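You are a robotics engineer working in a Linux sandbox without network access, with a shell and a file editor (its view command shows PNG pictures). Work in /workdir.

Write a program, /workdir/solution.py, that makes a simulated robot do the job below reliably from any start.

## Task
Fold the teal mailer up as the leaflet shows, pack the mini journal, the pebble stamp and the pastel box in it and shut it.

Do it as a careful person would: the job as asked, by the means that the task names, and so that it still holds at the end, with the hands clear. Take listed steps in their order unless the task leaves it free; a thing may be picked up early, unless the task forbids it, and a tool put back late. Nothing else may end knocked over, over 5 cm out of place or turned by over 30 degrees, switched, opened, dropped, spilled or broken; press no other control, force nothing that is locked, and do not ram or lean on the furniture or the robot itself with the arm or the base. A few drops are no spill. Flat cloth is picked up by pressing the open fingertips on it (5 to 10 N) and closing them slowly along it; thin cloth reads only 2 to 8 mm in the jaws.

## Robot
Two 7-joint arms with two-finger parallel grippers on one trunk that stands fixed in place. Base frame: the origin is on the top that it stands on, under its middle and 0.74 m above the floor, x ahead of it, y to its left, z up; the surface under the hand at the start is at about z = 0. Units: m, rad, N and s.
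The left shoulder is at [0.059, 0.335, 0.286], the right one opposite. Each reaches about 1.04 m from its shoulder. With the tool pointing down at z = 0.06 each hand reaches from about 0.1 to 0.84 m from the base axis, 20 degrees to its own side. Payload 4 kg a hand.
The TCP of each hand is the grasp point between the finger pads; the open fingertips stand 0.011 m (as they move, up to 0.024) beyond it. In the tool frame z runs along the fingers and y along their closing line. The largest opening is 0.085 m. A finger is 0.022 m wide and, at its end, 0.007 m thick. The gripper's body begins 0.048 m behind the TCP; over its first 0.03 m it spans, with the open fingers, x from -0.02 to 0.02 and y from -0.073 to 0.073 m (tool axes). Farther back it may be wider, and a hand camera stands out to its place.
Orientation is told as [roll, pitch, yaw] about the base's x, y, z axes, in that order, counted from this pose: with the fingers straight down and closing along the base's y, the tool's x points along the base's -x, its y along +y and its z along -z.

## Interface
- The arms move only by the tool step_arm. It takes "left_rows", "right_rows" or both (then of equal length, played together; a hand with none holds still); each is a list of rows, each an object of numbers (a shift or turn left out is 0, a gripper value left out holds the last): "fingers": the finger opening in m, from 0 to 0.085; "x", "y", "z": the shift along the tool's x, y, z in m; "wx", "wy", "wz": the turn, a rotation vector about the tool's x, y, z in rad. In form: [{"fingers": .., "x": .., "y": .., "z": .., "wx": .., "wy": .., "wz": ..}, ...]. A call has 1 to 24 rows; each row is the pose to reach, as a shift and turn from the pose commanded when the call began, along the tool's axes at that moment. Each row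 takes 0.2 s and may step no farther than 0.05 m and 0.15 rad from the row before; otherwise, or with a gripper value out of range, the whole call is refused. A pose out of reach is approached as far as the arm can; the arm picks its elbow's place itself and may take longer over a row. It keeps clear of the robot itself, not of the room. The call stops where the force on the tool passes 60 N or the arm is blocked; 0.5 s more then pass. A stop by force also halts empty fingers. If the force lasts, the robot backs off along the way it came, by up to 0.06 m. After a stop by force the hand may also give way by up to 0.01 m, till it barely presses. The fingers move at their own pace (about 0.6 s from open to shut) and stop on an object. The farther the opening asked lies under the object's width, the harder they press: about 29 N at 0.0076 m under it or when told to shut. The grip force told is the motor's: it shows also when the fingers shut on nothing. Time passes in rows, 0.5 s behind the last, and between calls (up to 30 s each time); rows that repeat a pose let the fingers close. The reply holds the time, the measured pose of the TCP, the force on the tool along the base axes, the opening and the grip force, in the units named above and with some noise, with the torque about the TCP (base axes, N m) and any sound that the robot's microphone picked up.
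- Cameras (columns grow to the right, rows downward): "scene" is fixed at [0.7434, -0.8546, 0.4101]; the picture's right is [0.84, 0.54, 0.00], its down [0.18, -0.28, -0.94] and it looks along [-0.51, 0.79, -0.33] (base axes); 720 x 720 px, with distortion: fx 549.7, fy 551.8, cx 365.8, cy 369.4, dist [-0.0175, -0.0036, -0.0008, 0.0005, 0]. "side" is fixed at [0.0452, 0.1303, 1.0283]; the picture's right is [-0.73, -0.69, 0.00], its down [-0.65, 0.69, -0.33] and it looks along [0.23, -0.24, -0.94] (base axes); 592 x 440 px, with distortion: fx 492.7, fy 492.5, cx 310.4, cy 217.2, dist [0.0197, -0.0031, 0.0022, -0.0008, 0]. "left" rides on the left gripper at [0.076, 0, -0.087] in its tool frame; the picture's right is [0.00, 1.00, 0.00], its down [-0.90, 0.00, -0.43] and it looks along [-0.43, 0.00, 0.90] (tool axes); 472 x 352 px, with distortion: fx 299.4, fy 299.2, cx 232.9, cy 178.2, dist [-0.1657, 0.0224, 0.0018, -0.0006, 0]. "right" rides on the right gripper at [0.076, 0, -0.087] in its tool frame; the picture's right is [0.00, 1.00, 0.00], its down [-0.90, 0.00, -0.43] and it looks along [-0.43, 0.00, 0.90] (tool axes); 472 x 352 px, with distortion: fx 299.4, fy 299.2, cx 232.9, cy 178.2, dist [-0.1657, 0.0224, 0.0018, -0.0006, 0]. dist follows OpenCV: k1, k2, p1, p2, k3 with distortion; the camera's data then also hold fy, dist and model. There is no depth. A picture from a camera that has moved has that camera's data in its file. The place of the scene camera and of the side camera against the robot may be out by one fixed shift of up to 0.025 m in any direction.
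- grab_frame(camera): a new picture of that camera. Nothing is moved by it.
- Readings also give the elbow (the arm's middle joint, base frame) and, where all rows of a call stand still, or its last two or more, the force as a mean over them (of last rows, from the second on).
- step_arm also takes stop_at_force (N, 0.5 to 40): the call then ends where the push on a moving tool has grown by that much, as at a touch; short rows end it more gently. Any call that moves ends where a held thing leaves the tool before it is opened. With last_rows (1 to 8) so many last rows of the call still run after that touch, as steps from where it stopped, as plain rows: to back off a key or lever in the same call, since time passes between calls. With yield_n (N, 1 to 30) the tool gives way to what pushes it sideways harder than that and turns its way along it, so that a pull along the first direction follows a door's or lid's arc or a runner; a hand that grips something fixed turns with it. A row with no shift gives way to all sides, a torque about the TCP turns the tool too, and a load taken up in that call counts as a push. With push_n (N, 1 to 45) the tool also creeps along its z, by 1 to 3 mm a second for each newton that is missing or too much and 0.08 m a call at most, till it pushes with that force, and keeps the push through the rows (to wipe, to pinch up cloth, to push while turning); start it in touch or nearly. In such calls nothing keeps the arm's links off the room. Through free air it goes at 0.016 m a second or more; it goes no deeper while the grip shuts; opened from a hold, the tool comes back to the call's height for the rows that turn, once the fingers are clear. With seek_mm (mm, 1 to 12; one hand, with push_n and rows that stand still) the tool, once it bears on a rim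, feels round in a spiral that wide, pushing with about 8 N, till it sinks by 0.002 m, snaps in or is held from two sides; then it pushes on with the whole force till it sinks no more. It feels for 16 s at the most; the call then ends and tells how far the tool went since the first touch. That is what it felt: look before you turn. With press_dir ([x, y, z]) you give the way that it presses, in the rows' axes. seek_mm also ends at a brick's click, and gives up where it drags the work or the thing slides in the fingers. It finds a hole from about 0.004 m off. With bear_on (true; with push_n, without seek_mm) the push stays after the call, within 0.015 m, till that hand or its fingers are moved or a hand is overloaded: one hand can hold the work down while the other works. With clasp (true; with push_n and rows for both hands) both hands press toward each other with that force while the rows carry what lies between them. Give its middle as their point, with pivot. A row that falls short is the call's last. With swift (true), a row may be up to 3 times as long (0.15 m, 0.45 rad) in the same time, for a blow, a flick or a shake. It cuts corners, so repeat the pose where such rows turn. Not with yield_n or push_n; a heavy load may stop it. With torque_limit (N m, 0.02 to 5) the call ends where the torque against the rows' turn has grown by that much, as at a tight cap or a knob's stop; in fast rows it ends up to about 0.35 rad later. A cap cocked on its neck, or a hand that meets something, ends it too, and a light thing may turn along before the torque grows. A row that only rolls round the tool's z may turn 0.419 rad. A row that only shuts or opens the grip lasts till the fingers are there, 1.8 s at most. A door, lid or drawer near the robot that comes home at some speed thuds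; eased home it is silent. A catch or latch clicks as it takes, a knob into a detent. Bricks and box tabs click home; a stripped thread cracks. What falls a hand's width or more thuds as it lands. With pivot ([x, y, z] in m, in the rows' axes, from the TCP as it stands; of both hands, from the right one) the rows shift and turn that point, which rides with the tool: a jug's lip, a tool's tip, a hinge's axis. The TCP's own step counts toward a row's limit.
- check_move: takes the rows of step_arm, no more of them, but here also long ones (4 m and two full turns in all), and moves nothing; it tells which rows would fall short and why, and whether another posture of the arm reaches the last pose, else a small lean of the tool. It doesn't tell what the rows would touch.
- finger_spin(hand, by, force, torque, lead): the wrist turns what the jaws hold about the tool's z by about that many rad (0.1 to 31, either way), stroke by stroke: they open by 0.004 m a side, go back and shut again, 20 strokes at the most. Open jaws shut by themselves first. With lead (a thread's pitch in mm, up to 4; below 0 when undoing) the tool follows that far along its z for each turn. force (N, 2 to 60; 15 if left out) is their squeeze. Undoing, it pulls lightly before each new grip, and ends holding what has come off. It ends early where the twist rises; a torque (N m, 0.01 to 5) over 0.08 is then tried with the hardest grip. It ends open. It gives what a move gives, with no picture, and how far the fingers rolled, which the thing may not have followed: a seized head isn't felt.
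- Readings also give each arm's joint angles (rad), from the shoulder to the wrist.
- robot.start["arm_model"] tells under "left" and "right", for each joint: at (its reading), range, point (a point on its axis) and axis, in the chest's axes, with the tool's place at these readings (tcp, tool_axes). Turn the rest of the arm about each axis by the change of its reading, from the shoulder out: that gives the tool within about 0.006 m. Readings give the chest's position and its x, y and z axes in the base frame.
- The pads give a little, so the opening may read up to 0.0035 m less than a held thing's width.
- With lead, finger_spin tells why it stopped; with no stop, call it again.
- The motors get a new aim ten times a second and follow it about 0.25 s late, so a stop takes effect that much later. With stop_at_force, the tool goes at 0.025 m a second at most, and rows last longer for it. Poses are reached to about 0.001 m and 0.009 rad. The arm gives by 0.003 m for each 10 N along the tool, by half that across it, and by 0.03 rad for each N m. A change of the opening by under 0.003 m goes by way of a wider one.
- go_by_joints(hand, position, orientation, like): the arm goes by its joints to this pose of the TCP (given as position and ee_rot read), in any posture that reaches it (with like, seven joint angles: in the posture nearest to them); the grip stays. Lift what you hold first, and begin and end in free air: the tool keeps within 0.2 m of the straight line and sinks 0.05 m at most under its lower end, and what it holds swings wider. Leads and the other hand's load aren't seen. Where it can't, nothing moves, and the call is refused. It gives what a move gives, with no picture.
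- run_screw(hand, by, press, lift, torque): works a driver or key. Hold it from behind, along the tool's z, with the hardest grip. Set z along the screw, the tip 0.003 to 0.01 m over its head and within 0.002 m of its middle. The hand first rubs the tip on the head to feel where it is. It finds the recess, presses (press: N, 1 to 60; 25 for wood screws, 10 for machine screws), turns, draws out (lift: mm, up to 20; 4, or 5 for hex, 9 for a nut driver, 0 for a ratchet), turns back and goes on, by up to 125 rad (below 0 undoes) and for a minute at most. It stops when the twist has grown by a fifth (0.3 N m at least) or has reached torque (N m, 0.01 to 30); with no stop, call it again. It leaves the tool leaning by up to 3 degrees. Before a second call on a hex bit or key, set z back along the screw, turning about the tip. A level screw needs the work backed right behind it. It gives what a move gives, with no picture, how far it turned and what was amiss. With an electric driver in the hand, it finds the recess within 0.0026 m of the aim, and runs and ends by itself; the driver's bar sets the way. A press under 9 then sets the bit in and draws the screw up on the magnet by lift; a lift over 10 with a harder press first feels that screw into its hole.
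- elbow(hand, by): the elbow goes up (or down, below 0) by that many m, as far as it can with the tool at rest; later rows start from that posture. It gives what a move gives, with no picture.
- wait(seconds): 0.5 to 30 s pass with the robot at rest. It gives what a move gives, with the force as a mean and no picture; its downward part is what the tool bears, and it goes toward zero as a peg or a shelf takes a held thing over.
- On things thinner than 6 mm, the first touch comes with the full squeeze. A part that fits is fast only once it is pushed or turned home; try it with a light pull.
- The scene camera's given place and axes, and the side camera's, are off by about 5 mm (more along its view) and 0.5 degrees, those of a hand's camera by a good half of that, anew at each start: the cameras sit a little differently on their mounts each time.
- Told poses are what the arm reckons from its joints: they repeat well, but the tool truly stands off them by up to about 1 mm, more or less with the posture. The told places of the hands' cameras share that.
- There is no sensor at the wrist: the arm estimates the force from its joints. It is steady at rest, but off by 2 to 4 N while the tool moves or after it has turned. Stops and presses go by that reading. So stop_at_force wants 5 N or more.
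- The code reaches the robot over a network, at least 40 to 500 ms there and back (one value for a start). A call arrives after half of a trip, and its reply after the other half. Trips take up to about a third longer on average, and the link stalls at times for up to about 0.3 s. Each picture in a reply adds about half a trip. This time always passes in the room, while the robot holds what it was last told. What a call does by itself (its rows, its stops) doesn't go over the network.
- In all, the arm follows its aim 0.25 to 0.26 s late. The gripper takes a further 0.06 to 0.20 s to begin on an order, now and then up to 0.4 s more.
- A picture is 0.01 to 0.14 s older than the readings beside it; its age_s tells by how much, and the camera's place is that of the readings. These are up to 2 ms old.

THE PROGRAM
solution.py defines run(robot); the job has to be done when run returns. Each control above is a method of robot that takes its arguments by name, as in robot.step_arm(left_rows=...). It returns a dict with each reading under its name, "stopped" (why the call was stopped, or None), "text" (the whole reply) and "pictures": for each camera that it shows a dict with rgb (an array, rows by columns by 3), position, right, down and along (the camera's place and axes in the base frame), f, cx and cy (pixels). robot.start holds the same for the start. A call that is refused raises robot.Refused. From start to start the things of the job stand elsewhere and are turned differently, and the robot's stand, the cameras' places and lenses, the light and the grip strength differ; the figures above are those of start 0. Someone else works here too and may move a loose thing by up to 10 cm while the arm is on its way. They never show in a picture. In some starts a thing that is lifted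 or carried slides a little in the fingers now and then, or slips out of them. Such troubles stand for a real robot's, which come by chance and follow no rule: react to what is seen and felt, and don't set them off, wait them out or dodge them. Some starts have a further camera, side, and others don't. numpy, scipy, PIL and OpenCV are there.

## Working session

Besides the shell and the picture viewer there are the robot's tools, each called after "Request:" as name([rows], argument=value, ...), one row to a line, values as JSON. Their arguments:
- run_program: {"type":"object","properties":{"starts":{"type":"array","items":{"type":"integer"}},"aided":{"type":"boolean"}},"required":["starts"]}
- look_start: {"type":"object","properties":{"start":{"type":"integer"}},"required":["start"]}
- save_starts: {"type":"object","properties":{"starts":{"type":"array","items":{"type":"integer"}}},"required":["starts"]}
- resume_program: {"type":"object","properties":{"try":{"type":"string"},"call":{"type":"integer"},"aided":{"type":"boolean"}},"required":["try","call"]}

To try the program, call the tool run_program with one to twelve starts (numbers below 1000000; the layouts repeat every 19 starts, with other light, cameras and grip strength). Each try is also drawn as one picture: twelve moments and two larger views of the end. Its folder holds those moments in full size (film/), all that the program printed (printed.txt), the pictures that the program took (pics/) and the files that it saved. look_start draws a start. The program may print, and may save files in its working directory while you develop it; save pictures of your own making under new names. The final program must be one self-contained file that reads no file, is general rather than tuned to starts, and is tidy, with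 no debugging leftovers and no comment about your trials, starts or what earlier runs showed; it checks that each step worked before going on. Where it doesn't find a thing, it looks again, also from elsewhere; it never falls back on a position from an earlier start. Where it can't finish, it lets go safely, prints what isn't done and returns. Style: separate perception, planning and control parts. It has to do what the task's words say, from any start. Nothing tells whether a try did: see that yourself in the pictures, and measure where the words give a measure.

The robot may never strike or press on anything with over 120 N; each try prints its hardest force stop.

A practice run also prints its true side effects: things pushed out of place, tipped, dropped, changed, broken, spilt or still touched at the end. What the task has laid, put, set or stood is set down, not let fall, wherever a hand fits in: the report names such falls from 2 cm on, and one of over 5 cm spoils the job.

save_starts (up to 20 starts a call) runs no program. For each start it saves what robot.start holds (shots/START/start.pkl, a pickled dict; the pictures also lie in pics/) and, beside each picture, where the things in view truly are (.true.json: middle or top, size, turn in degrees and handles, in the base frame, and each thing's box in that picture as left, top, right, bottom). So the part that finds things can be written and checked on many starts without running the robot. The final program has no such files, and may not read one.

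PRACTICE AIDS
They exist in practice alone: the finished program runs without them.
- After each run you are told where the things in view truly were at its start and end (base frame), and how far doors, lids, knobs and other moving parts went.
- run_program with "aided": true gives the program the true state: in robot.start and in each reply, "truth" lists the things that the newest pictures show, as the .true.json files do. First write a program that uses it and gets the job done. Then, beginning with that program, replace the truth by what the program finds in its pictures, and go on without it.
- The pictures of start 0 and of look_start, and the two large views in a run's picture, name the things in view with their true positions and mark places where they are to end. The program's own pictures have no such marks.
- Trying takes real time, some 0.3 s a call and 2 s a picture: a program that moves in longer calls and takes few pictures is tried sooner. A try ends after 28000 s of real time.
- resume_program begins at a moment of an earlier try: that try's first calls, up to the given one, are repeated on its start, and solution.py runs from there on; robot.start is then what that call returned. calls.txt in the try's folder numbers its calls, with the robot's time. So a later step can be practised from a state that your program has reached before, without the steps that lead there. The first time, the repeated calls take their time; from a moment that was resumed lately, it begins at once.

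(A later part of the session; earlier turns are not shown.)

Request:
run_program(starts=[33,36,21,28], aided=true)

```text
start 33: the program ran to its end; ended at 1350 s after 729 calls; force stops 1, the hardest at 60 N; side effects: none; picture: runs/021_start33/film.png
truly, at the start (base frame, m): teal mailer middle [0.456, 0.138, 0.002], turned 48.0 degrees; mini journal middle [0.784, 0.46, 0.015], turned -111.0 degrees; teal mailer inside top [0.453, 0.141, 0.003], turned 48.0 degrees; pebble stamp middle [0.687, 0.502, 0.016], turned -120.0 degrees; pastel box middle [0.599, 0.546, 0.015], turned -112.0 degrees; teal mailer left outer wall middle [0.37, 0.041, 0.002], turned to -0.0 degrees (shut 90.0, open 0.0); leaflet middle [0.213, 0.62, 0.133], turned 44.0 degrees; teal mailer left wall top middle [0.347, 0.015, 0.002], turned to 0.0 degrees (shut 90.0, open 0.0); teal mailer left inner wall middle [0.324, -0.011, 0.002], turned to 0.0 degrees (shut 90.0, open 0.0); teal mailer left back ear middle [0.312, 0.106, 0.002], turned to 0.0 degrees (shut 90.0, open 0.0); teal mailer left front ear middle [0.441, -0.009, 0.002], turned to -0.0 degrees (shut 90.0, open 0.0); teal mailer back wall middle [0.39, 0.197, 0.002], turned to -0.0 degrees (shut 90.0, open 0.0); teal mailer front wall middle [0.522, 0.08, 0.002], turned to 0.0 degrees (shut 90.0, open 0.0); narrow walnut board middle [0.697, 0.5, 0.003], turned -115.0 degrees; teal mailer left lid wing middle [0.252, 0.172, 0.002], turned to 0.0 degrees (shut 90.0, open 0.0); teal mailer right lid wing middle [0.399, 0.337, 0.002], turned to 0.0 degrees (shut 90.0, open 0.0)
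truly, at the end (base frame, m): teal mailer middle [0.458, 0.164, 0.002], turned 46.0 degrees; teal mailer lid middle [0.458, 0.164, 0.062], turned to 91.2 degrees (shut 90.0, open 0.0); teal mailer front wall middle [0.501, 0.123, 0.033], turned to 85.2 degrees (shut 90.0, open 0.0); teal mailer tuck flap middle [0.497, 0.126, 0.032], turned to 88.3 degrees (shut 90.0, open 0.0); teal mailer right wall top middle [0.524, 0.232, 0.064], turned to 94.4 degrees (shut 90.0, open 0.0); teal mailer left wall top middle [0.392, 0.095, 0.065], turned to 89.4 degrees (shut 90.0, open 0.0); teal mailer right outer wall middle [0.527, 0.235, 0.033], turned to 89.6 degrees (shut 90.0, open 0.0); teal mailer right lid wing middle [0.517, 0.226, 0.039], turned to 93.7 degrees (shut 90.0, open 0.0); teal mailer right front ear middle [0.549, 0.209, 0.034], turned to 89.5 degrees (shut 90.0, open 0.0); teal mailer left front ear middle [0.417, 0.072, 0.034], turned to 89.5 degrees (shut 90.0, open 0.0); teal mailer left lid wing middle [0.397, 0.102, 0.039], turned to 89.6 degrees (shut 90.0, open 0.0); teal mailer right inner wall middle [0.522, 0.23, 0.033], turned to 84.9 degrees (shut 90.0, open 0.0); teal mailer left inner wall middle [0.395, 0.098, 0.034], turned to 90.0 degrees (shut 90.0, open 0.0); teal mailer left outer wall middle [0.39, 0.093, 0.033], turned to 89.6 degrees (shut 90.0, open 0.0); teal mailer back wall middle [0.418, 0.203, 0.033], turned to 91.2 degrees (shut 90.0, open 0.0); narrow walnut board middle [0.697, 0.5, 0.003], turned -115.0 degrees
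truly, parts that move: teal mailer left outer wall turns from 90 (shut) to 0 (open) degrees: -0 at the start, -0.1 to 91.2 on the way, 89.6 at the end; teal mailer left wall top turns from 90 (shut) to 0 (open) degrees: 0 at the start, -1.8 to 91.1 on the way, 89.4 at the end; teal mailer left inner wall turns from 90 (shut) to 0 (open) degrees: 0 at the start, -0.2 to 101.4 on the way, 90 at the end; teal mailer left back ear turns from 90 (shut) to 0 (open) degrees: 0 at the start, -77.5 to 150.4 on the way, 89.5 at the end; teal mailer left front ear turns from 90 (shut) to 0 (open) degrees: -0 at the start, -64 to 154.5 on the way, 89.5 at the end; teal mailer back wall turns from 90 (shut) to 0 (open) degrees: -0 at the start, -0.1 to 160.8 on the way, 91.2 at the end; teal mailer front wall turns from 90 (shut) to 0 (open) degrees: 0 at the start, 0 to 158.5 on the way, 85.2 at the end; teal mailer left lid wing turns from 90 (shut) to 0 (open) degrees: 0 at the start, 0 to 152.6 on the way, 89.6 at the end

start 36: the program ran to its end; ended at 1021 s after 573 calls; force stops 6, the hardest at 63 N; side effects: none; picture: runs/021_start36/film.png
truly, at the start (base frame, m): teal mailer middle [0.345, -0.194, 0.002], turned 85.0 degrees; mini journal middle [0.374, 0.113, 0.015], turned -161.0 degrees; teal mailer inside top [0.341, -0.193, 0.003], turned 85.0 degrees; pebble stamp middle [0.345, 0.215, 0.016], turned -170.0 degrees; pastel box middle [0.323, 0.311, 0.015], turned -162.0 degrees; teal mailer front wall middle [0.432, -0.201, 0.002], turned to 0.0 degrees (shut 90.0, open 0.0); narrow walnut board middle [0.349, 0.206, 0.003], turned -165.0 degrees; teal mailer right front ear middle [0.441, -0.081, 0.002], turned to -0.0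 degrees (shut 90.0, open 0.0); teal mailer right outer wall middle [0.356, -0.064, 0.002], turned to -0.0 degrees (shut 90.0, open 0.0); teal mailer right inner wall middle [0.361, 0.005, 0.002], turned to 0.0 degrees (shut 90.0, open 0.0); teal mailer left front ear middle [0.422, -0.32, 0.002], turned to -0.0 degrees (shut 90.0, open 0.0); teal mailer right wall top middle [0.359, -0.029, 0.002], turned to 0.0 degrees (shut 90.0, open 0.0); teal mailer back wall middle [0.257, -0.187, 0.002], turned to -0.0 degrees (shut 90.0, open 0.0); teal mailer left outer wall middle [0.334, -0.323, 0.002], turned to -0.0 degrees (shut 90.0, open 0.0); teal mailer right back ear middle [0.268, -0.067, 0.002], turned to 0.0 degrees (shut 90.0, open 0.0); teal mailer left wall top middle [0.331, -0.358, 0.002], turned to 0.0 degrees (shut 90.0, open 0.0)
truly, at the end (base frame, m): teal mailer middle [0.357, -0.301, 0.002], turned 85.0 degrees; mini journal middle [0.374, 0.113, 0.015], turned -161.0 degrees; teal mailer inside top [0.353, -0.3, 0.003], turned 85.0 degrees; pebble stamp middle [0.345, 0.215, 0.016], turned -170.0 degrees; pastel box middle [0.323, 0.311, 0.015], turned -162.0 degrees; teal mailer lid middle [0.282, -0.294, 0.117], turned to -16.6 degrees (shut 90.0, open 0.0); teal mailer left wall top middle [0.349, -0.395, 0.064], turned to 92.9 degrees (shut 90.0, open 0.0); teal mailer back wall middle [0.3, -0.296, 0.033], turned to 88.7 degrees (shut 90.0, open 0.0); teal mailer front wall middle [0.413, -0.305, 0.033], turned to 89.9 degrees (shut 90.0, open 0.0); teal mailer left inner wall middle [0.349, -0.392, 0.033], turned to 86.4 degrees (shut 90.0, open 0.0); teal mailer right lid wing middle [0.312, -0.203, 0.124], turned to 75.0 degrees (shut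 90.0, open 0.0); teal mailer left lid wing middle [0.272, -0.404, 0.117], turned to -0.5 degrees (shut 90.0, open 0.0); teal mailer tuck flap middle [0.265, -0.293, 0.197], turned to 17.3 degrees (shut 90.0, open 0.0); teal mailer left outer wall middle [0.348, -0.399, 0.033], turned to 89.6 degrees (shut 90.0, open 0.0); teal mailer right wall top middle [0.365, -0.206, 0.064], turned to 92.3 degrees (shut 90.0, open 0.0); teal mailer left front ear middle [0.38, -0.398, 0.032], turned to 89.5 degrees (shut 90.0, open 0.0)
truly, parts that move: teal mailer front wall turns from 90 (shut) to 0 (open) degrees: 0 at the start, 0 to 154.6 on the way, 89.9 at the end; teal mailer right front ear turns from 90 (shut) to 0 (open) degrees: -0 at the start, -50.6 to 152.6 on the way, 89.5 at the end; teal mailer right outer wall turns from 90 (shut) to 0 (open) degrees: -0 at the start, -0.1 to 90.5 on the way, 89.6 at the end; teal mailer right inner wall turns from 90 (shut) to 0 (open) degrees: 0 at the start, -0.1 to 101 on the way, 87.1 at the end; teal mailer left front ear turns from 90 (shut) to 0 (open) degrees: -0 at the start, -50.6 to 153.5 on the way, 89.5 at the end; teal mailer right wall top turns from 90 (shut) to 0 (open) degrees: 0 at the start, -2.4 to 98.8 on the way, 92.3 at the end; teal mailer back wall turns from 90 (shut) to 0 (open) degrees: -0 at the start, -0 to 160.4 on the way, 88.7 at the end; teal mailer left outer wall turns from 90 (shut) to 0 (open) degrees: -0 at the start, -0.2 to 90.6 on the way, 89.6 at the end

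start 21: the program ran to its end; ended at 1320 s after 676 calls; force stops 0; side effects: none; picture: runs/021_start21/film.png
truly, at the start (base frame, m): teal mailer middle [0.239, -0.412, 0.002], turned -48.0 degrees; mini journal middle [0.648, -0.654, 0.015], turned -170.0 degrees; teal mailer inside top [0.242, -0.409, 0.003], turned -48.0 degrees; pebble stamp middle [0.634, -0.549, 0.016], turned -179.0 degrees; pastel box middle [0.627, -0.451, 0.015], turned -171.0 degrees; leaflet middle [0.638, -0.106, 0.133], turned -32.0 degrees; teal mailer right inner wall middle [0.373, -0.558, 0.002], turned to 0.0 degrees (shut 90.0, open 0.0); teal mailer right wall top middle [0.35, -0.533, 0.002], turned to 0.0 degrees (shut 90.0, open 0.0); teal mailer right outer wall middle [0.326, -0.507, 0.002], turned to -0.0 degrees (shut 90.0, open 0.0); teal mailer right back ear middle [0.384, -0.441, 0.002], turned to 0.0 degrees (shut 90.0, open 0.0); narrow walnut board middle [0.637, -0.559, 0.003], turned -174.0 degrees; teal mailer tuck flap middle [0.428, -0.238, 0.002], turned to -0.0 degrees (shut 90.0, open 0.0); teal mailer right front ear middle [0.256, -0.559, 0.002], turned to -0.0 degrees (shut 90.0, open 0.0); teal mailer right lid wing middle [0.442, -0.375, 0.002], turned to 0.0 degrees (shut 90.0, open 0.0); teal mailer lid middle [0.367, -0.294, 0.002], turned to -0.0 degrees (shut 90.0, open 0.0); teal mailer left lid wing middle [0.293, -0.212, 0.002], turned to 0.0 degrees (shut 90.0, open 0.0)
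truly, at the end (base frame, m): teal mailer middle [0.428, -0.264, 0.002], turned 126.0 degrees; teal mailer lid middle [0.427, -0.265, 0.062], turned to 92.2 degrees (shut 90.0, open 0.0); teal mailer front wall middle [0.473, -0.231, 0.033], turned to 90.1 degrees (shut 90.0, open 0.0); teal mailer tuck flap middle [0.471, -0.233, 0.032], turned to 87.3 degrees (shut 90.0, open 0.0); teal mailer right wall top middle [0.372, -0.188, 0.065], turned to 89.6 degrees (shut 90.0, open 0.0); teal mailer left wall top middle [0.484, -0.341, 0.064], turned to 92.9 degrees (shut 90.0, open 0.0); teal mailer right lid wing middle [0.375, -0.195, 0.039], turned to 89.6 degrees (shut 90.0, open 0.0); teal mailer right outer wall middle [0.37, -0.185, 0.033], turned to 89.6 degrees (shut 90.0, open 0.0); teal mailer right inner wall middle [0.374, -0.191, 0.034], turned to 89.7 degrees (shut 90.0, open 0.0); teal mailer right front ear middle [0.397, -0.169, 0.032], turned to 89.5 degrees (shut 90.0, open 0.0); teal mailer left lid wing middle [0.477, -0.335, 0.039], turned to 92.7 degrees (shut 90.0, open 0.0); teal mailer left inner wall middle [0.482, -0.338, 0.033], turned to 86.4 degrees (shut 90.0, open 0.0); teal mailer left outer wall middle [0.486, -0.344, 0.033], turned to 89.6 degrees (shut 90.0, open 0.0); teal mailer back wall middle [0.382, -0.298, 0.033], turned to 90.2 degrees (shut 90.0, open 0.0); leaflet middle [0.638, -0.106, 0.133], turned -32.0 degrees; narrow walnut board middle [0.637, -0.559, 0.003], turned -174.0 degrees
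truly, parts that move: teal mailer right inner wall turns from 90 (shut) to 0 (open) degrees: 0 at the start, -0.1 to 109.8 on the way, 89.7 at the end; teal mailer right wall top turns from 90 (shut) to 0 (open) degrees: 0 at the start, -2.3 to 99 on the way, 89.6 at the end; teal mailer right outer wall turns from 90 (shut) to 0 (open) degrees: -0 at the start, -0.2 to 90.5 on the way, 89.6 at the end; teal mailer right back ear turns from 90 (shut) to 0 (open) degrees: 0 at the start, -77.2 to 154 on the way, 89.5 at the end; teal mailer tuck flap turns from 90 (shut) to 0 (open) degrees: -0 at the start, -10.9 to 103.9 on the way, 87.3 at the end; teal mailer right front ear turns from 90 (shut) to 0 (open) degrees: -0 at the start, -58.9 to 151.8 on the way, 89.5 at the end; teal mailer right lid wing turns from 90 (shut) to 0 (open) degrees: 0 at the start, 0 to 153.5 on the way, 89.6 at the end; teal mailer lid turns from 90 (shut) to 0 (open) degrees: -0 at the start, -69.9 to 92.4 on the way, 92.2 at the end

start 28: the program ran to its end; ended at 1276 s after 763 calls; force stops 1, the hardest at 60 N; side effects: none; picture: runs/021_start28/film.png
truly, at the start (base frame, m): teal mailer middle [0.238, 0.247, 0.002], turned 109.0 degrees; mini journal middle [0.28, 0.578, 0.015], turned -160.0 degrees; teal mailer inside top [0.234, 0.246, 0.003], turned 109.0 degrees; pebble stamp middle [0.249, 0.679, 0.016], turned -169.0 degrees; pastel box middle [0.227, 0.775, 0.015], turned -161.0 degrees; teal mailer left inner wall middle [0.304, 0.059, 0.002], turned to 0.0 degrees (shut 90.0, open 0.0); narrow walnut board middle [0.254, 0.67, 0.003], turned -164.0 degrees; teal mailer left wall top middle [0.292, 0.092, 0.002], turned to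 0.0 degrees (shut 90.0, open 0.0); teal mailer left outer wall middle [0.281, 0.125, 0.002], turned to -0.0 degrees (shut 90.0, open 0.0); teal mailer left front ear middle [0.359, 0.163, 0.002], turned to -0.0 degrees (shut 90.0, open 0.0); teal mailer left back ear middle [0.196, 0.106, 0.002], turned to 0.0 degrees (shut 90.0, open 0.0); teal mailer front wall middle [0.321, 0.276, 0.002], turned to 0.0 degrees (shut 90.0, open 0.0); teal mailer left lid wing middle [0.109, 0.086, 0.002], turned to 0.0 degrees (shut 90.0, open 0.0); teal mailer back wall middle [0.155, 0.218, 0.002], turned to -0.0 degrees (shut 90.0, open 0.0); teal mailer right inner wall middle [0.172, 0.435, 0.002], turned to 0.0 degrees (shut 90.0, open 0.0); teal mailer lid middle [0.073, 0.19, 0.002], turned to -0.0 degrees (shut 90.0, open 0.0)
truly, at the end (base frame, m): teal mailer middle [0.372, 0.277, 0.002], turned 100.0 degrees; mini journal middle [0.363, 0.326, 0.012], turned 99.0 degrees; teal mailer inside top [0.368, 0.276, 0.003], turned 100.0 degrees; pebble stamp middle [0.367, 0.28, 0.022], turned 99.0 degrees; pastel box middle [0.376, 0.248, 0.012], turned 101.0 degrees; teal mailer left lid wing middle [0.312, 0.179, 0.123], turned to 90.4 degrees (shut 90.0, open 0.0); teal mailer left wall top middle [0.388, 0.183, 0.065], turned to 86.7 degrees (shut 90.0, open 0.0); teal mailer tuck flap middle [0.257, 0.258, 0.179], turned to 57.1 degrees (shut 90.0, open 0.0); teal mailer left back ear middle [0.354, 0.178, 0.034], turned to 89.5 degrees (shut 90.0, open 0.0); teal mailer left outer wall middle [0.388, 0.18, 0.033], turned to 89.6 degrees (shut 90.0, open 0.0); teal mailer left inner wall middle [0.387, 0.187, 0.034], turned to 92.6 degrees (shut 90.0, open 0.0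); teal mailer left front ear middle [0.419, 0.188, 0.032], turned to 89.5 degrees (shut 90.0, open 0.0); teal mailer lid middle [0.279, 0.261, 0.109], turned to -31.5 degrees (shut 90.0, open 0.0); teal mailer back wall middle [0.314, 0.267, 0.033], turned to 85.1 degrees (shut 90.0, open 0.0); teal mailer front wall middle [0.428, 0.286, 0.033], turned to 89.7 degrees (shut 90.0, open 0.0); teal mailer right lid wing middle [0.283, 0.348, 0.123], turned to 94.4 degrees (shut 90.0, open 0.0)
truly, parts that move: teal mailer left inner wall turns from 90 (shut) to 0 (open) degrees: 0 at the start, -0.1 to 110.9 on the way, 92.6 at the end; teal mailer left wall top turns from 90 (shut) to 0 (open) degrees: 0 at the start, -2.7 to 88 on the way, 86.7 at the end; teal mailer left outer wall turns from 90 (shut) to 0 (open) degrees: -0 at the start, -0.2 to 92.7 on the way, 89.6 at the end; teal mailer left front ear turns from 90 (shut) to 0 (open) degrees: -0 at the start, -48.6 to 154.4 on the way, 89.5 at the end; teal mailer left back ear turns from 90 (shut) to 0 (open) degrees: 0 at the start, -75.5 to 151.2 on the way, 89.5 at the end; teal mailer front wall turns from 90 (shut) to 0 (open) degrees: 0 at the start, 0 to 154.1 on the way, 89.7 at the end; teal mailer left lid wing turns from 90 (shut) to 0 (open) degrees: 0 at the start, 0 to 158.3 on the way, 90.4 at the end; teal mailer back wall turns from 90 (shut) to 0 (open) degrees: -0 at the start, -0.1 to 160.2 on the way, 85.1 at the end
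```

```bash
cd /workdir && cat runs/021_start33/log.txt | tr -s ' ' | cut -c1-200
```

```text
calibrate True 6 [ 3. -3.2 -0.1] {'sc': array([-1.7, -8. , 8.5, -4.8, -2.6, -3.4]), 'si': array([-9.4, 6.9, -3.7, 1.8, -3.5, -1.4]), 'le': array([ 2.7, 1. , -3.4, 2.1, -1.9, 2. ]), 'ri': array([-1.5, 
 find mini journal ['scene', 'side', 'left', 'right', 'left', 'right'] 0.87 [3.2 4.3 0. ]
 find board ['scene', 'side', 'left', 'right', 'left', 'right'] 0.41 [161.7 -65.6 49. ]
calibrate True 12 [ 0.8 0.2 -0.1] {'sc': array([-5.5, -8.9, 11.2, -6. , -2.2, -0.4]), 'si': array([-10.6, 9.2, -3.3, 1.3, -5.3, 0.1]), 'le': array([-2.5, 1.4, -2.7, 2.6, -0. , 0.2]), 'ri': array([-2.8
 find mini journal ['left', 'left', 'scene', 'side'] 0.87 [-0.6 1.7 0. ]
 find board ['left', 'left', 'scene', 'side'] 0.59 [-1. -0.2 -0.5]
 margin 30 right
 margin 16 left
## prise the front wall call 44 t138 real 226
 margin 30 right
 fit 0.03 [ 0.6 0. -0.1] d0.5 | BOX 456 138 -41.6
 fit 0.03 [ 0.5 0.1 -0. ] d0.5 | 
 .in give [12 -1 3] w0
 .lift give [11 0 6] w0
 fit 0.04 [ 0.6 0.7 -0. ] d0.5 | front=54
 VERDICT True 54 true 53.8
## prise the tuck flap call 65 t187 real 301
 margin 15 left
 fit 0.03 [ 0.4 -0.5 0.1] d0.5 | 
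 fit 0.03 [ 0.6 -0.3 -0.1] d0.5 | 
 .in give [-10 1 2] w0
 .lift give [0 0 0] w0
 fit 0.02 [ 0.4 -0.2 -0.4] d0.5 | BOX 456 133 -43.3
 fit 0.02 [ 0.1 0.8 -0.1] d0.3 | 
 VERDICT False -1 true 0.2
Attempt 1 failed: couldn't prise the tuck flap
## prise the tuck flap call 92 t245 real 408
 margin 20 left
 fit 0.02 [ 0.5 -0.1 -0.4] d0.5 | 
 fit 0.03 [ 0.7 -0.4 -0. ] d0.5 | BOX 457 135 -43.7
 .in give [-9 2 2] w0
 .lift give [0 0 0] w0
 fit 0.02 [ 0.1 -0.2 -0.1] d0.5 | BOX 456 128 -45.6
 fit 0.02 [ 0.4 0.4 -0.3] d0.3 | 
 VERDICT False -0 true 0.7
Attempt 2 failed: couldn't prise the tuck flap
## prise the tuck flap call 120 t305 real 507
 margin 25 left
 fit 0.02 [ 0.2 -0.1 -0.1] d0.5 | 
 fit 0.02 [ 0.4 0.3 -0.1] d0.5 | 
 .in give [-10 1 2] w0
 .lift give [-8 1 3] w0
 fit 0.02 [ 0.5 -0. -0.1] d0.5 | tuck=52 BOX 455 124 -47.2
 VERDICT True 51 true 51.6
## raise the back wall call 140 t342 real 568
 margin 30 left
 fit 0.03 [ 1.1 0.3 -0.2] d0.5 | 
 fit 0.03 [0.9 0.6 0.1] d0.5 | 
 .pinch give [-1 0 1] w3
 fit 0.03 [0.5 0.2 0.1] d0.5 | back=47 tuck=19 BOX 456 126 -46.9
 VERDICT True 47 true 46.8
## crease the back wall call 161 t384 real 640
 margin 29 left
 fit 0.03 [0.5 0.1 0.1] d0.5 | 
 fit 0.03 [ 0.1 -0. 0. ] d0.5 | 
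 fit 0.04 [ 0.9 -0.3 -0.1] d0.5 rbe:-44/0 | lbe=-44 back=91 lid=-35 tuck=17
 VERDICT True 90 true 91.0
## crease the front wall call 182 t421 real 704
 margin 31 right
 fit 0.04 [1.1 0.9 0.1] d0.5 | rbe=-44
 fit 0.03 [0.8 0.5 0.2] d0.7 | 
 fit 0.04 [ 0.3 -0.3 -0.1] d0.5 | lfe=-30 front=92 rfe=-30
 VERDICT True 92 true 92.3
## fold the right front ear call 202 t454 real 759
 margin -6 left
 SLIDE from [ 0.456 0.127 -0.82 ]
 fit 0.03 [ 0.5 -0.1 -0. ] d0.5 | 
 fit 0.03 [ 0. -0. -0.1] d0.5 rfe:-3/-30 | back=89 front=90 BOX 429 138 -43.6
 SLID to [ 0.429 0.138 -0.763] t477
 margin 30 left
 fit 0.03 [-0.6 -0.5 -0. ] d0.6 rfe:-4/-30 | 
 fit 0.03 [-0.4 -1.6 -0.1] d0.8 rfe:-4/-30 | 
 fit 0.03 [ 0.2 0.5 -0.2] d0.5 | front=87 rfe=92
 VERDICT True 89 true 91.9
## fold the right back ear call 235 t515 real 854
 margin 30 left
 fit 0.03 [ 0.5 0.3 -0.1] d0.5 | 
 fit 0.03 [ 0.6 -0. 0.3] d0.6 | 
 fit 0.03 [ 0.8 0. -0.1] d0.5 rbe:118/90 | back=84 rbe=90 BOX 431 140 -43.7
 VERDICT True 118 true 90.5
## fold the left front ear call 254 t541 real 917
 margin 10 right
 fit 0.03 [ 0.6 -0.1 -0.1] d0.5 lbe:-30/-44 | 
 fit 0.04 [ 0.4 -0.2 0.1] d0.6 lbe:-30/-44 | 
 fit 0.03 [ 0.5 -0.6 0.1] d0.5 lbe:-30/-44 lfe:108/91 | lfe=91
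 VERDICT True 108 true 91.2
## fold the left back ear call 274 t580 real 1005
 margin 27 left
 fit 0.03 [ 0.7 -0.1 0.2] d0.4 | 
 fit 0.03 [ 1. -0.6 -0.1] d0.5 | 
 fit 0.03 [ 0.5 -0.4 0.2] d0.5 | lbe=88
 VERDICT True 91 true 88.3
## prise the left inner wall call 296 t621 real 1092
 margin 27 right
 fit 0.03 [ 0.5 -0.5 0. ] d0.5 | 
 fit 0.03 [ 0.1 -0.8 0. ] d0.6 | 
 .in give [ 0 -10 2] w0
 .lift give [ 0 -6 4] w0
 fit 0.03 [ 0.5 -0.1 0.2] d0.6 | liw=52 BOX 432 140 -43.9
 VERDICT True 55 true 52.1
## raise the left outer wall call 318 t658 real 1181
 margin 31 right
 fit 0.03 [0.7 0.4 0.1] d0.5 | 
 fit 0.04 [0.9 0.6 0.1] d0.5 | 
 .pinch give [ 0 -1 0] w3
 fit 0.04 [ 0.7 -0. -0.1] d0.5 | low=48 liw=26
 VERDICT True 48 true 48.1
## iron the left wall top call 338 t693 real 1263
 margin 29 right
 fit 0.04 [ 0.5 -0.5 -0.1] d0.5 | 
 fit 0.04 [ 0.3 -0.4 -0.2] d0.6 | 
 fit 0.04 [ 0.3 -0.4 -0.2] d0.5 | low=52 lwt=52 liw=30
 VERDICT True 54 true 52.0
## roll the left inner wall call 358 t733 real 1347
 margin 27 left
 fit 0.03 [ 0.5 0.2 -0.1] d0.5 | 
 fit 0.03 [ 0.6 -0.2 -0.2] d0.6 | BOX 434 141 -43.7
 .shut give [ 1 3 -1] w9
 .press give [ 1 1 15] w0 heard: click, click
 fit 0.03 [-0.1 -0.6 -0.2] d0.5 | low=90 lwt=91 liw=88 lfe=90
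 VERDICT True 89 true 89.5
## prise the right inner wall call 383 t786 real 1477
 margin 27 left
 fit 0.02 [ 0.1 0.5 -0. ] d0.7 | 
 fit 0.03 [ 0.1 -0.2 -0.1] d0.8 | BOX 436 142 -43.7
 .in give [-1 11 3] w0
 .lift give [0 6 6] w0
 fit 0.04 [ 0.2 -0.4 -0.1] d0.8 | riw=54
 VERDICT True 53 true 54.0
## raise the right outer wall call 406 t826 real 1563
 margin 30 left
 fit 0.04 [ 0.7 -0.7 -0.1] d0.6 | 
 fit 0.04 [ 0.2 -2.4 -0.1] d0.6 | 
 .pinch give [0 3 2] w3
 fit 0.03 [ 0.8 -0.3 -0.3] d0.6 row:49/0 | riw=26
 VERDICT True 49 true 0.0
 MISMATCH
Attempt 1 failed: couldn't raise the right outer wall
## raise the right outer wall call 426 t865 real 1640
 margin 30 left
 fit 0.07 [ 0.4 -1.1 0. ] d0.7 row:0/29 riw:74/19 | row=29 riw=19
 fit 0.08 [ 0.8 -0.4 0.2] d0.7 row:0/30 riw:49/18 | 
 .pinch give [ 0 -2 0] w3
 .None give [0 0 0] w51 stopped in row 4 (right hand): the force on the tool passed its limit at 60 N (the readings are from after the stop); the commanded pose is now the measured one
Attempt 2 failed: the left hand: stopped in row 4 (right hand): the force on the tool passed its limit at 60 N (the readings are from after the stop); the commanded pose is now the measured one
## raise the right outer wall call 443 t888 real 1695
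 margin 30 left
 fit BAD 0.27 [ 0.2 -29.8 0.1] d0.7 row:0/38 | row=38 rwt=4 riw=47 BOX 457 164 -43.6
 RESCUE
Attempt 3 failed: the mailer isn't where it was
## raise the right outer wall call 453 t900 real 1723
 margin 30 left
 fit BAD 0.06 [ 0.3 0.3 -0. ] d0.7 riw:47/26 | lid=-36 row=47 rwt=2 riw=26
 fit BAD 0.06 [0.2 0.2 0.1] d0.7 riw:47/26 | 
 .pinch give [-1 0 0] w0
 fit 0.03 [ 0.2 -0.2 -0. ] d0.6 | riw=23
 VERDICT True 50 true 47.2
## iron the right wall top call 475 t926 real 1776
 margin 30 left
 fit 0.03 [0.7 0.1 0.2] d0.6 | 
 fit 0.03 [ 0.8 -2.2 -0.1] d0.7 | 
 fit 0.03 [ 2.4 -0.1 0.3] d0.6 | back=86 rwt=57 riw=30
 VERDICT True 55 true 57.4
## roll the right inner wall call 495 t958 real 1828
 margin 30 left
 fit 0.03 [0.9 0. 0.1] d0.6 | row=51
 fit 0.02 [ 0.4 -1.8 -0.2] d0.7 | 
 .shut give [ 0 0 -1] w10 heard: click, click stopped in row 24 (left hand): the held thing left the tool; the commanded pose is now the measured one
 .press give [ 1 0 15] w0
 fit 0.03 [0.6 0. 0.3] d0.7 | row=90 rwt=95 rfe=90 riw=84 BOX 456 164 -44.6
 VERDICT True 89 true 89.5
## fold the right lid wing call 516 t996 real 1902
 margin 21 left
 fit 0.03 [ 0.6 -0.1 0.3] d0.6 | 
 fit 0.03 [ 1. -0.3 -0.1] d0.6 | 
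 fit 0.04 [ 0.9 0. -0.2] d0.6 | back=90 rlw=94 lid=-14
 VERDICT True 93 true 94.0
## fold the left lid wing call 536 t1028 real 1962
 margin 29 left
 fit 0.05 [ 1.2 -0.3 -0.2] d0.6 | 
 fit 0.06 [ 0.8 -0.8 0.1] d0.6 | 
 fit 0.04 [-0.6 -0.2 0.1] d0.6 | llw=90 BOX 458 166 -44.0
 VERDICT True 86 true 89.7
## fold the tuck flap call 560 t1071 real 2030
 margin 29 left
 fit 0.05 [ 0.6 -0.4 -0.1] d0.5 | 
 fit 0.05 [ 0.3 -0. 0.1] d0.6 | 
 .pinch give [ 0 0 -1] w3
 fit 0.03 [ 0.6 -0. 0. ] d0.6 | liw=90 lid=-37 tuck=58
 VERDICT True 55 true 58.1
## pack mini journal call 583 t1105 real 2086
 find mini journal ['left', 'scene', 'side'] 0.72 [1. 1.9 1.5]
 margin 31 left
 fit 0.05 [ 1.3 -0.3 0.1] d0.7 | 
 find mini journal ['left'] 0.77 [-0.5 -1.1 0. ]
 margin 31 left
 fit 0.12 [ 1.2 0.2 -0.1] d0.6 | 
 .low give [-1 0 1] w55
 min -5 21 z8 yaw0 tilt0; pas -165 371 z6 yaw22 tilt0; peb -72 401 z6 yaw14 tilt0
 .open give [-1 0 2] w61
 min -5 21 z3 yaw0 tilt0; pas -165 371 z6 yaw22 tilt0; peb -72 401 z6 yaw14 tilt0
 .push give [-1 0 1] w0
 min -4 48 z3 yaw-1 tilt0; pas -165 371 z6 yaw22 tilt0; peb -72 401 z6 yaw14 tilt0
 fit 0.05 [ 1.1 -0.1 -0.1] d0.6 | 
 find mini journal ['right', 'scene', 'side'] 0.87 [0.9 0.1 0. ]
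 min -4 48 z3 yaw-1 tilt0; pas -165 371 z6 yaw22 tilt0; peb -72 401 z6 yaw14 tilt0
## pack pastel box call 626 t1174 real 2181
 find pastel box ['left', 'scene', 'side'] 0.91 [-0.8 0.8 1. ]
 margin 31 left
 fit 0.05 [ 1.6 0. -0. ] d0.8 | 
 find pastel box ['left'] 0.87 [-0.8 0.8 1. ]
 margin 31 left
 fit 0.10 [-0.6 0.2 0.4] d0.8 | 
 .low give [0 1 0] w40
 min -4 48 z3 yaw-1 tilt0; pas -4 -19 z5 yaw0 tilt0; peb -72 401 z6 yaw14 tilt0
 .open give [0 1 0] w48
 min -4 48 z3 yaw-1 tilt0; pas -4 -19 z3 yaw0 tilt0; peb -72 401 z6 yaw14 tilt0
 .push give [0 1 0] w0
 min -4 49 z3 yaw0 tilt0; pas -4 -54 z3 yaw0 tilt0; peb -72 401 z6 yaw14 tilt0
 fit 0.03 [-1. -0.3 0.1] d0.7 | 
 find pastel box ['right', 'scene', 'side'] 0.85 [ 0.3 0.8 -1. ]
 min -4 49 z3 yaw0 tilt0; pas -4 -54 z3 yaw0 tilt0; peb -72 401 z6 yaw14 tilt0
## pack pebble stamp call 668 t1247 real 2287
 find pebble stamp ['left', 'scene', 'side'] 0.88 [0.8 0.4 0. ]
 margin 31 left
 fit 0.05 [ 1.6 -0.2 -0. ] d0.8 | 
 find pebble stamp ['left'] 0.81 [-0.2 0.4 0. ]
 margin 31 left
 fit 0.06 [-0.5 0. 0.1] d0.8 | 
 .low give [0 0 5] w36
 min -4 49 z3 yaw0 tilt0; pas -4 -54 z3 yaw0 tilt0; peb -4 -0 z13 yaw0 tilt1
 .open give [2 1 4] w42
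 min -2 47 z3 yaw0 tilt0; pas -4 -54 z3 yaw0 tilt0; peb -4 -0 z3 yaw-1 tilt0
 fit 0.03 [-1. 0.1 0.2] d0.7 | 
 find pebble stamp ['right', 'scene', 'side'] 0.74 [ 0.2 -0.6 0. ]
 min -3 47 z3 yaw0 tilt0; pas -4 -54 z3 yaw0 tilt0; peb -4 -0 z3 yaw-1 tilt0
## shut the lid call 708 t1315 real 2374
 margin 29 right
 fit 0.04 [ 1.3 -0. -0.2] d0.5 | 
 fit 0.05 [ 1.2 -0.3 -0.2] d0.6 lfe:79/90 | 
 .press give [-1 1 4] w62
 fit 0.04 [ 1.9 0. -0.2] d0.6 lbe:78/90 | lwt=89 lid=91 tuck=88 BOX 458 164 -44.0
 VERDICT True 89 true 91.2
The mailer is folded, packed and shut.
## end call 728 t1348 real 2442
 min -3 46 z3 yaw0 tilt0; pas -5 -55 z3 yaw0 tilt0; peb -4 -1 z3 yaw0 tilt0
```

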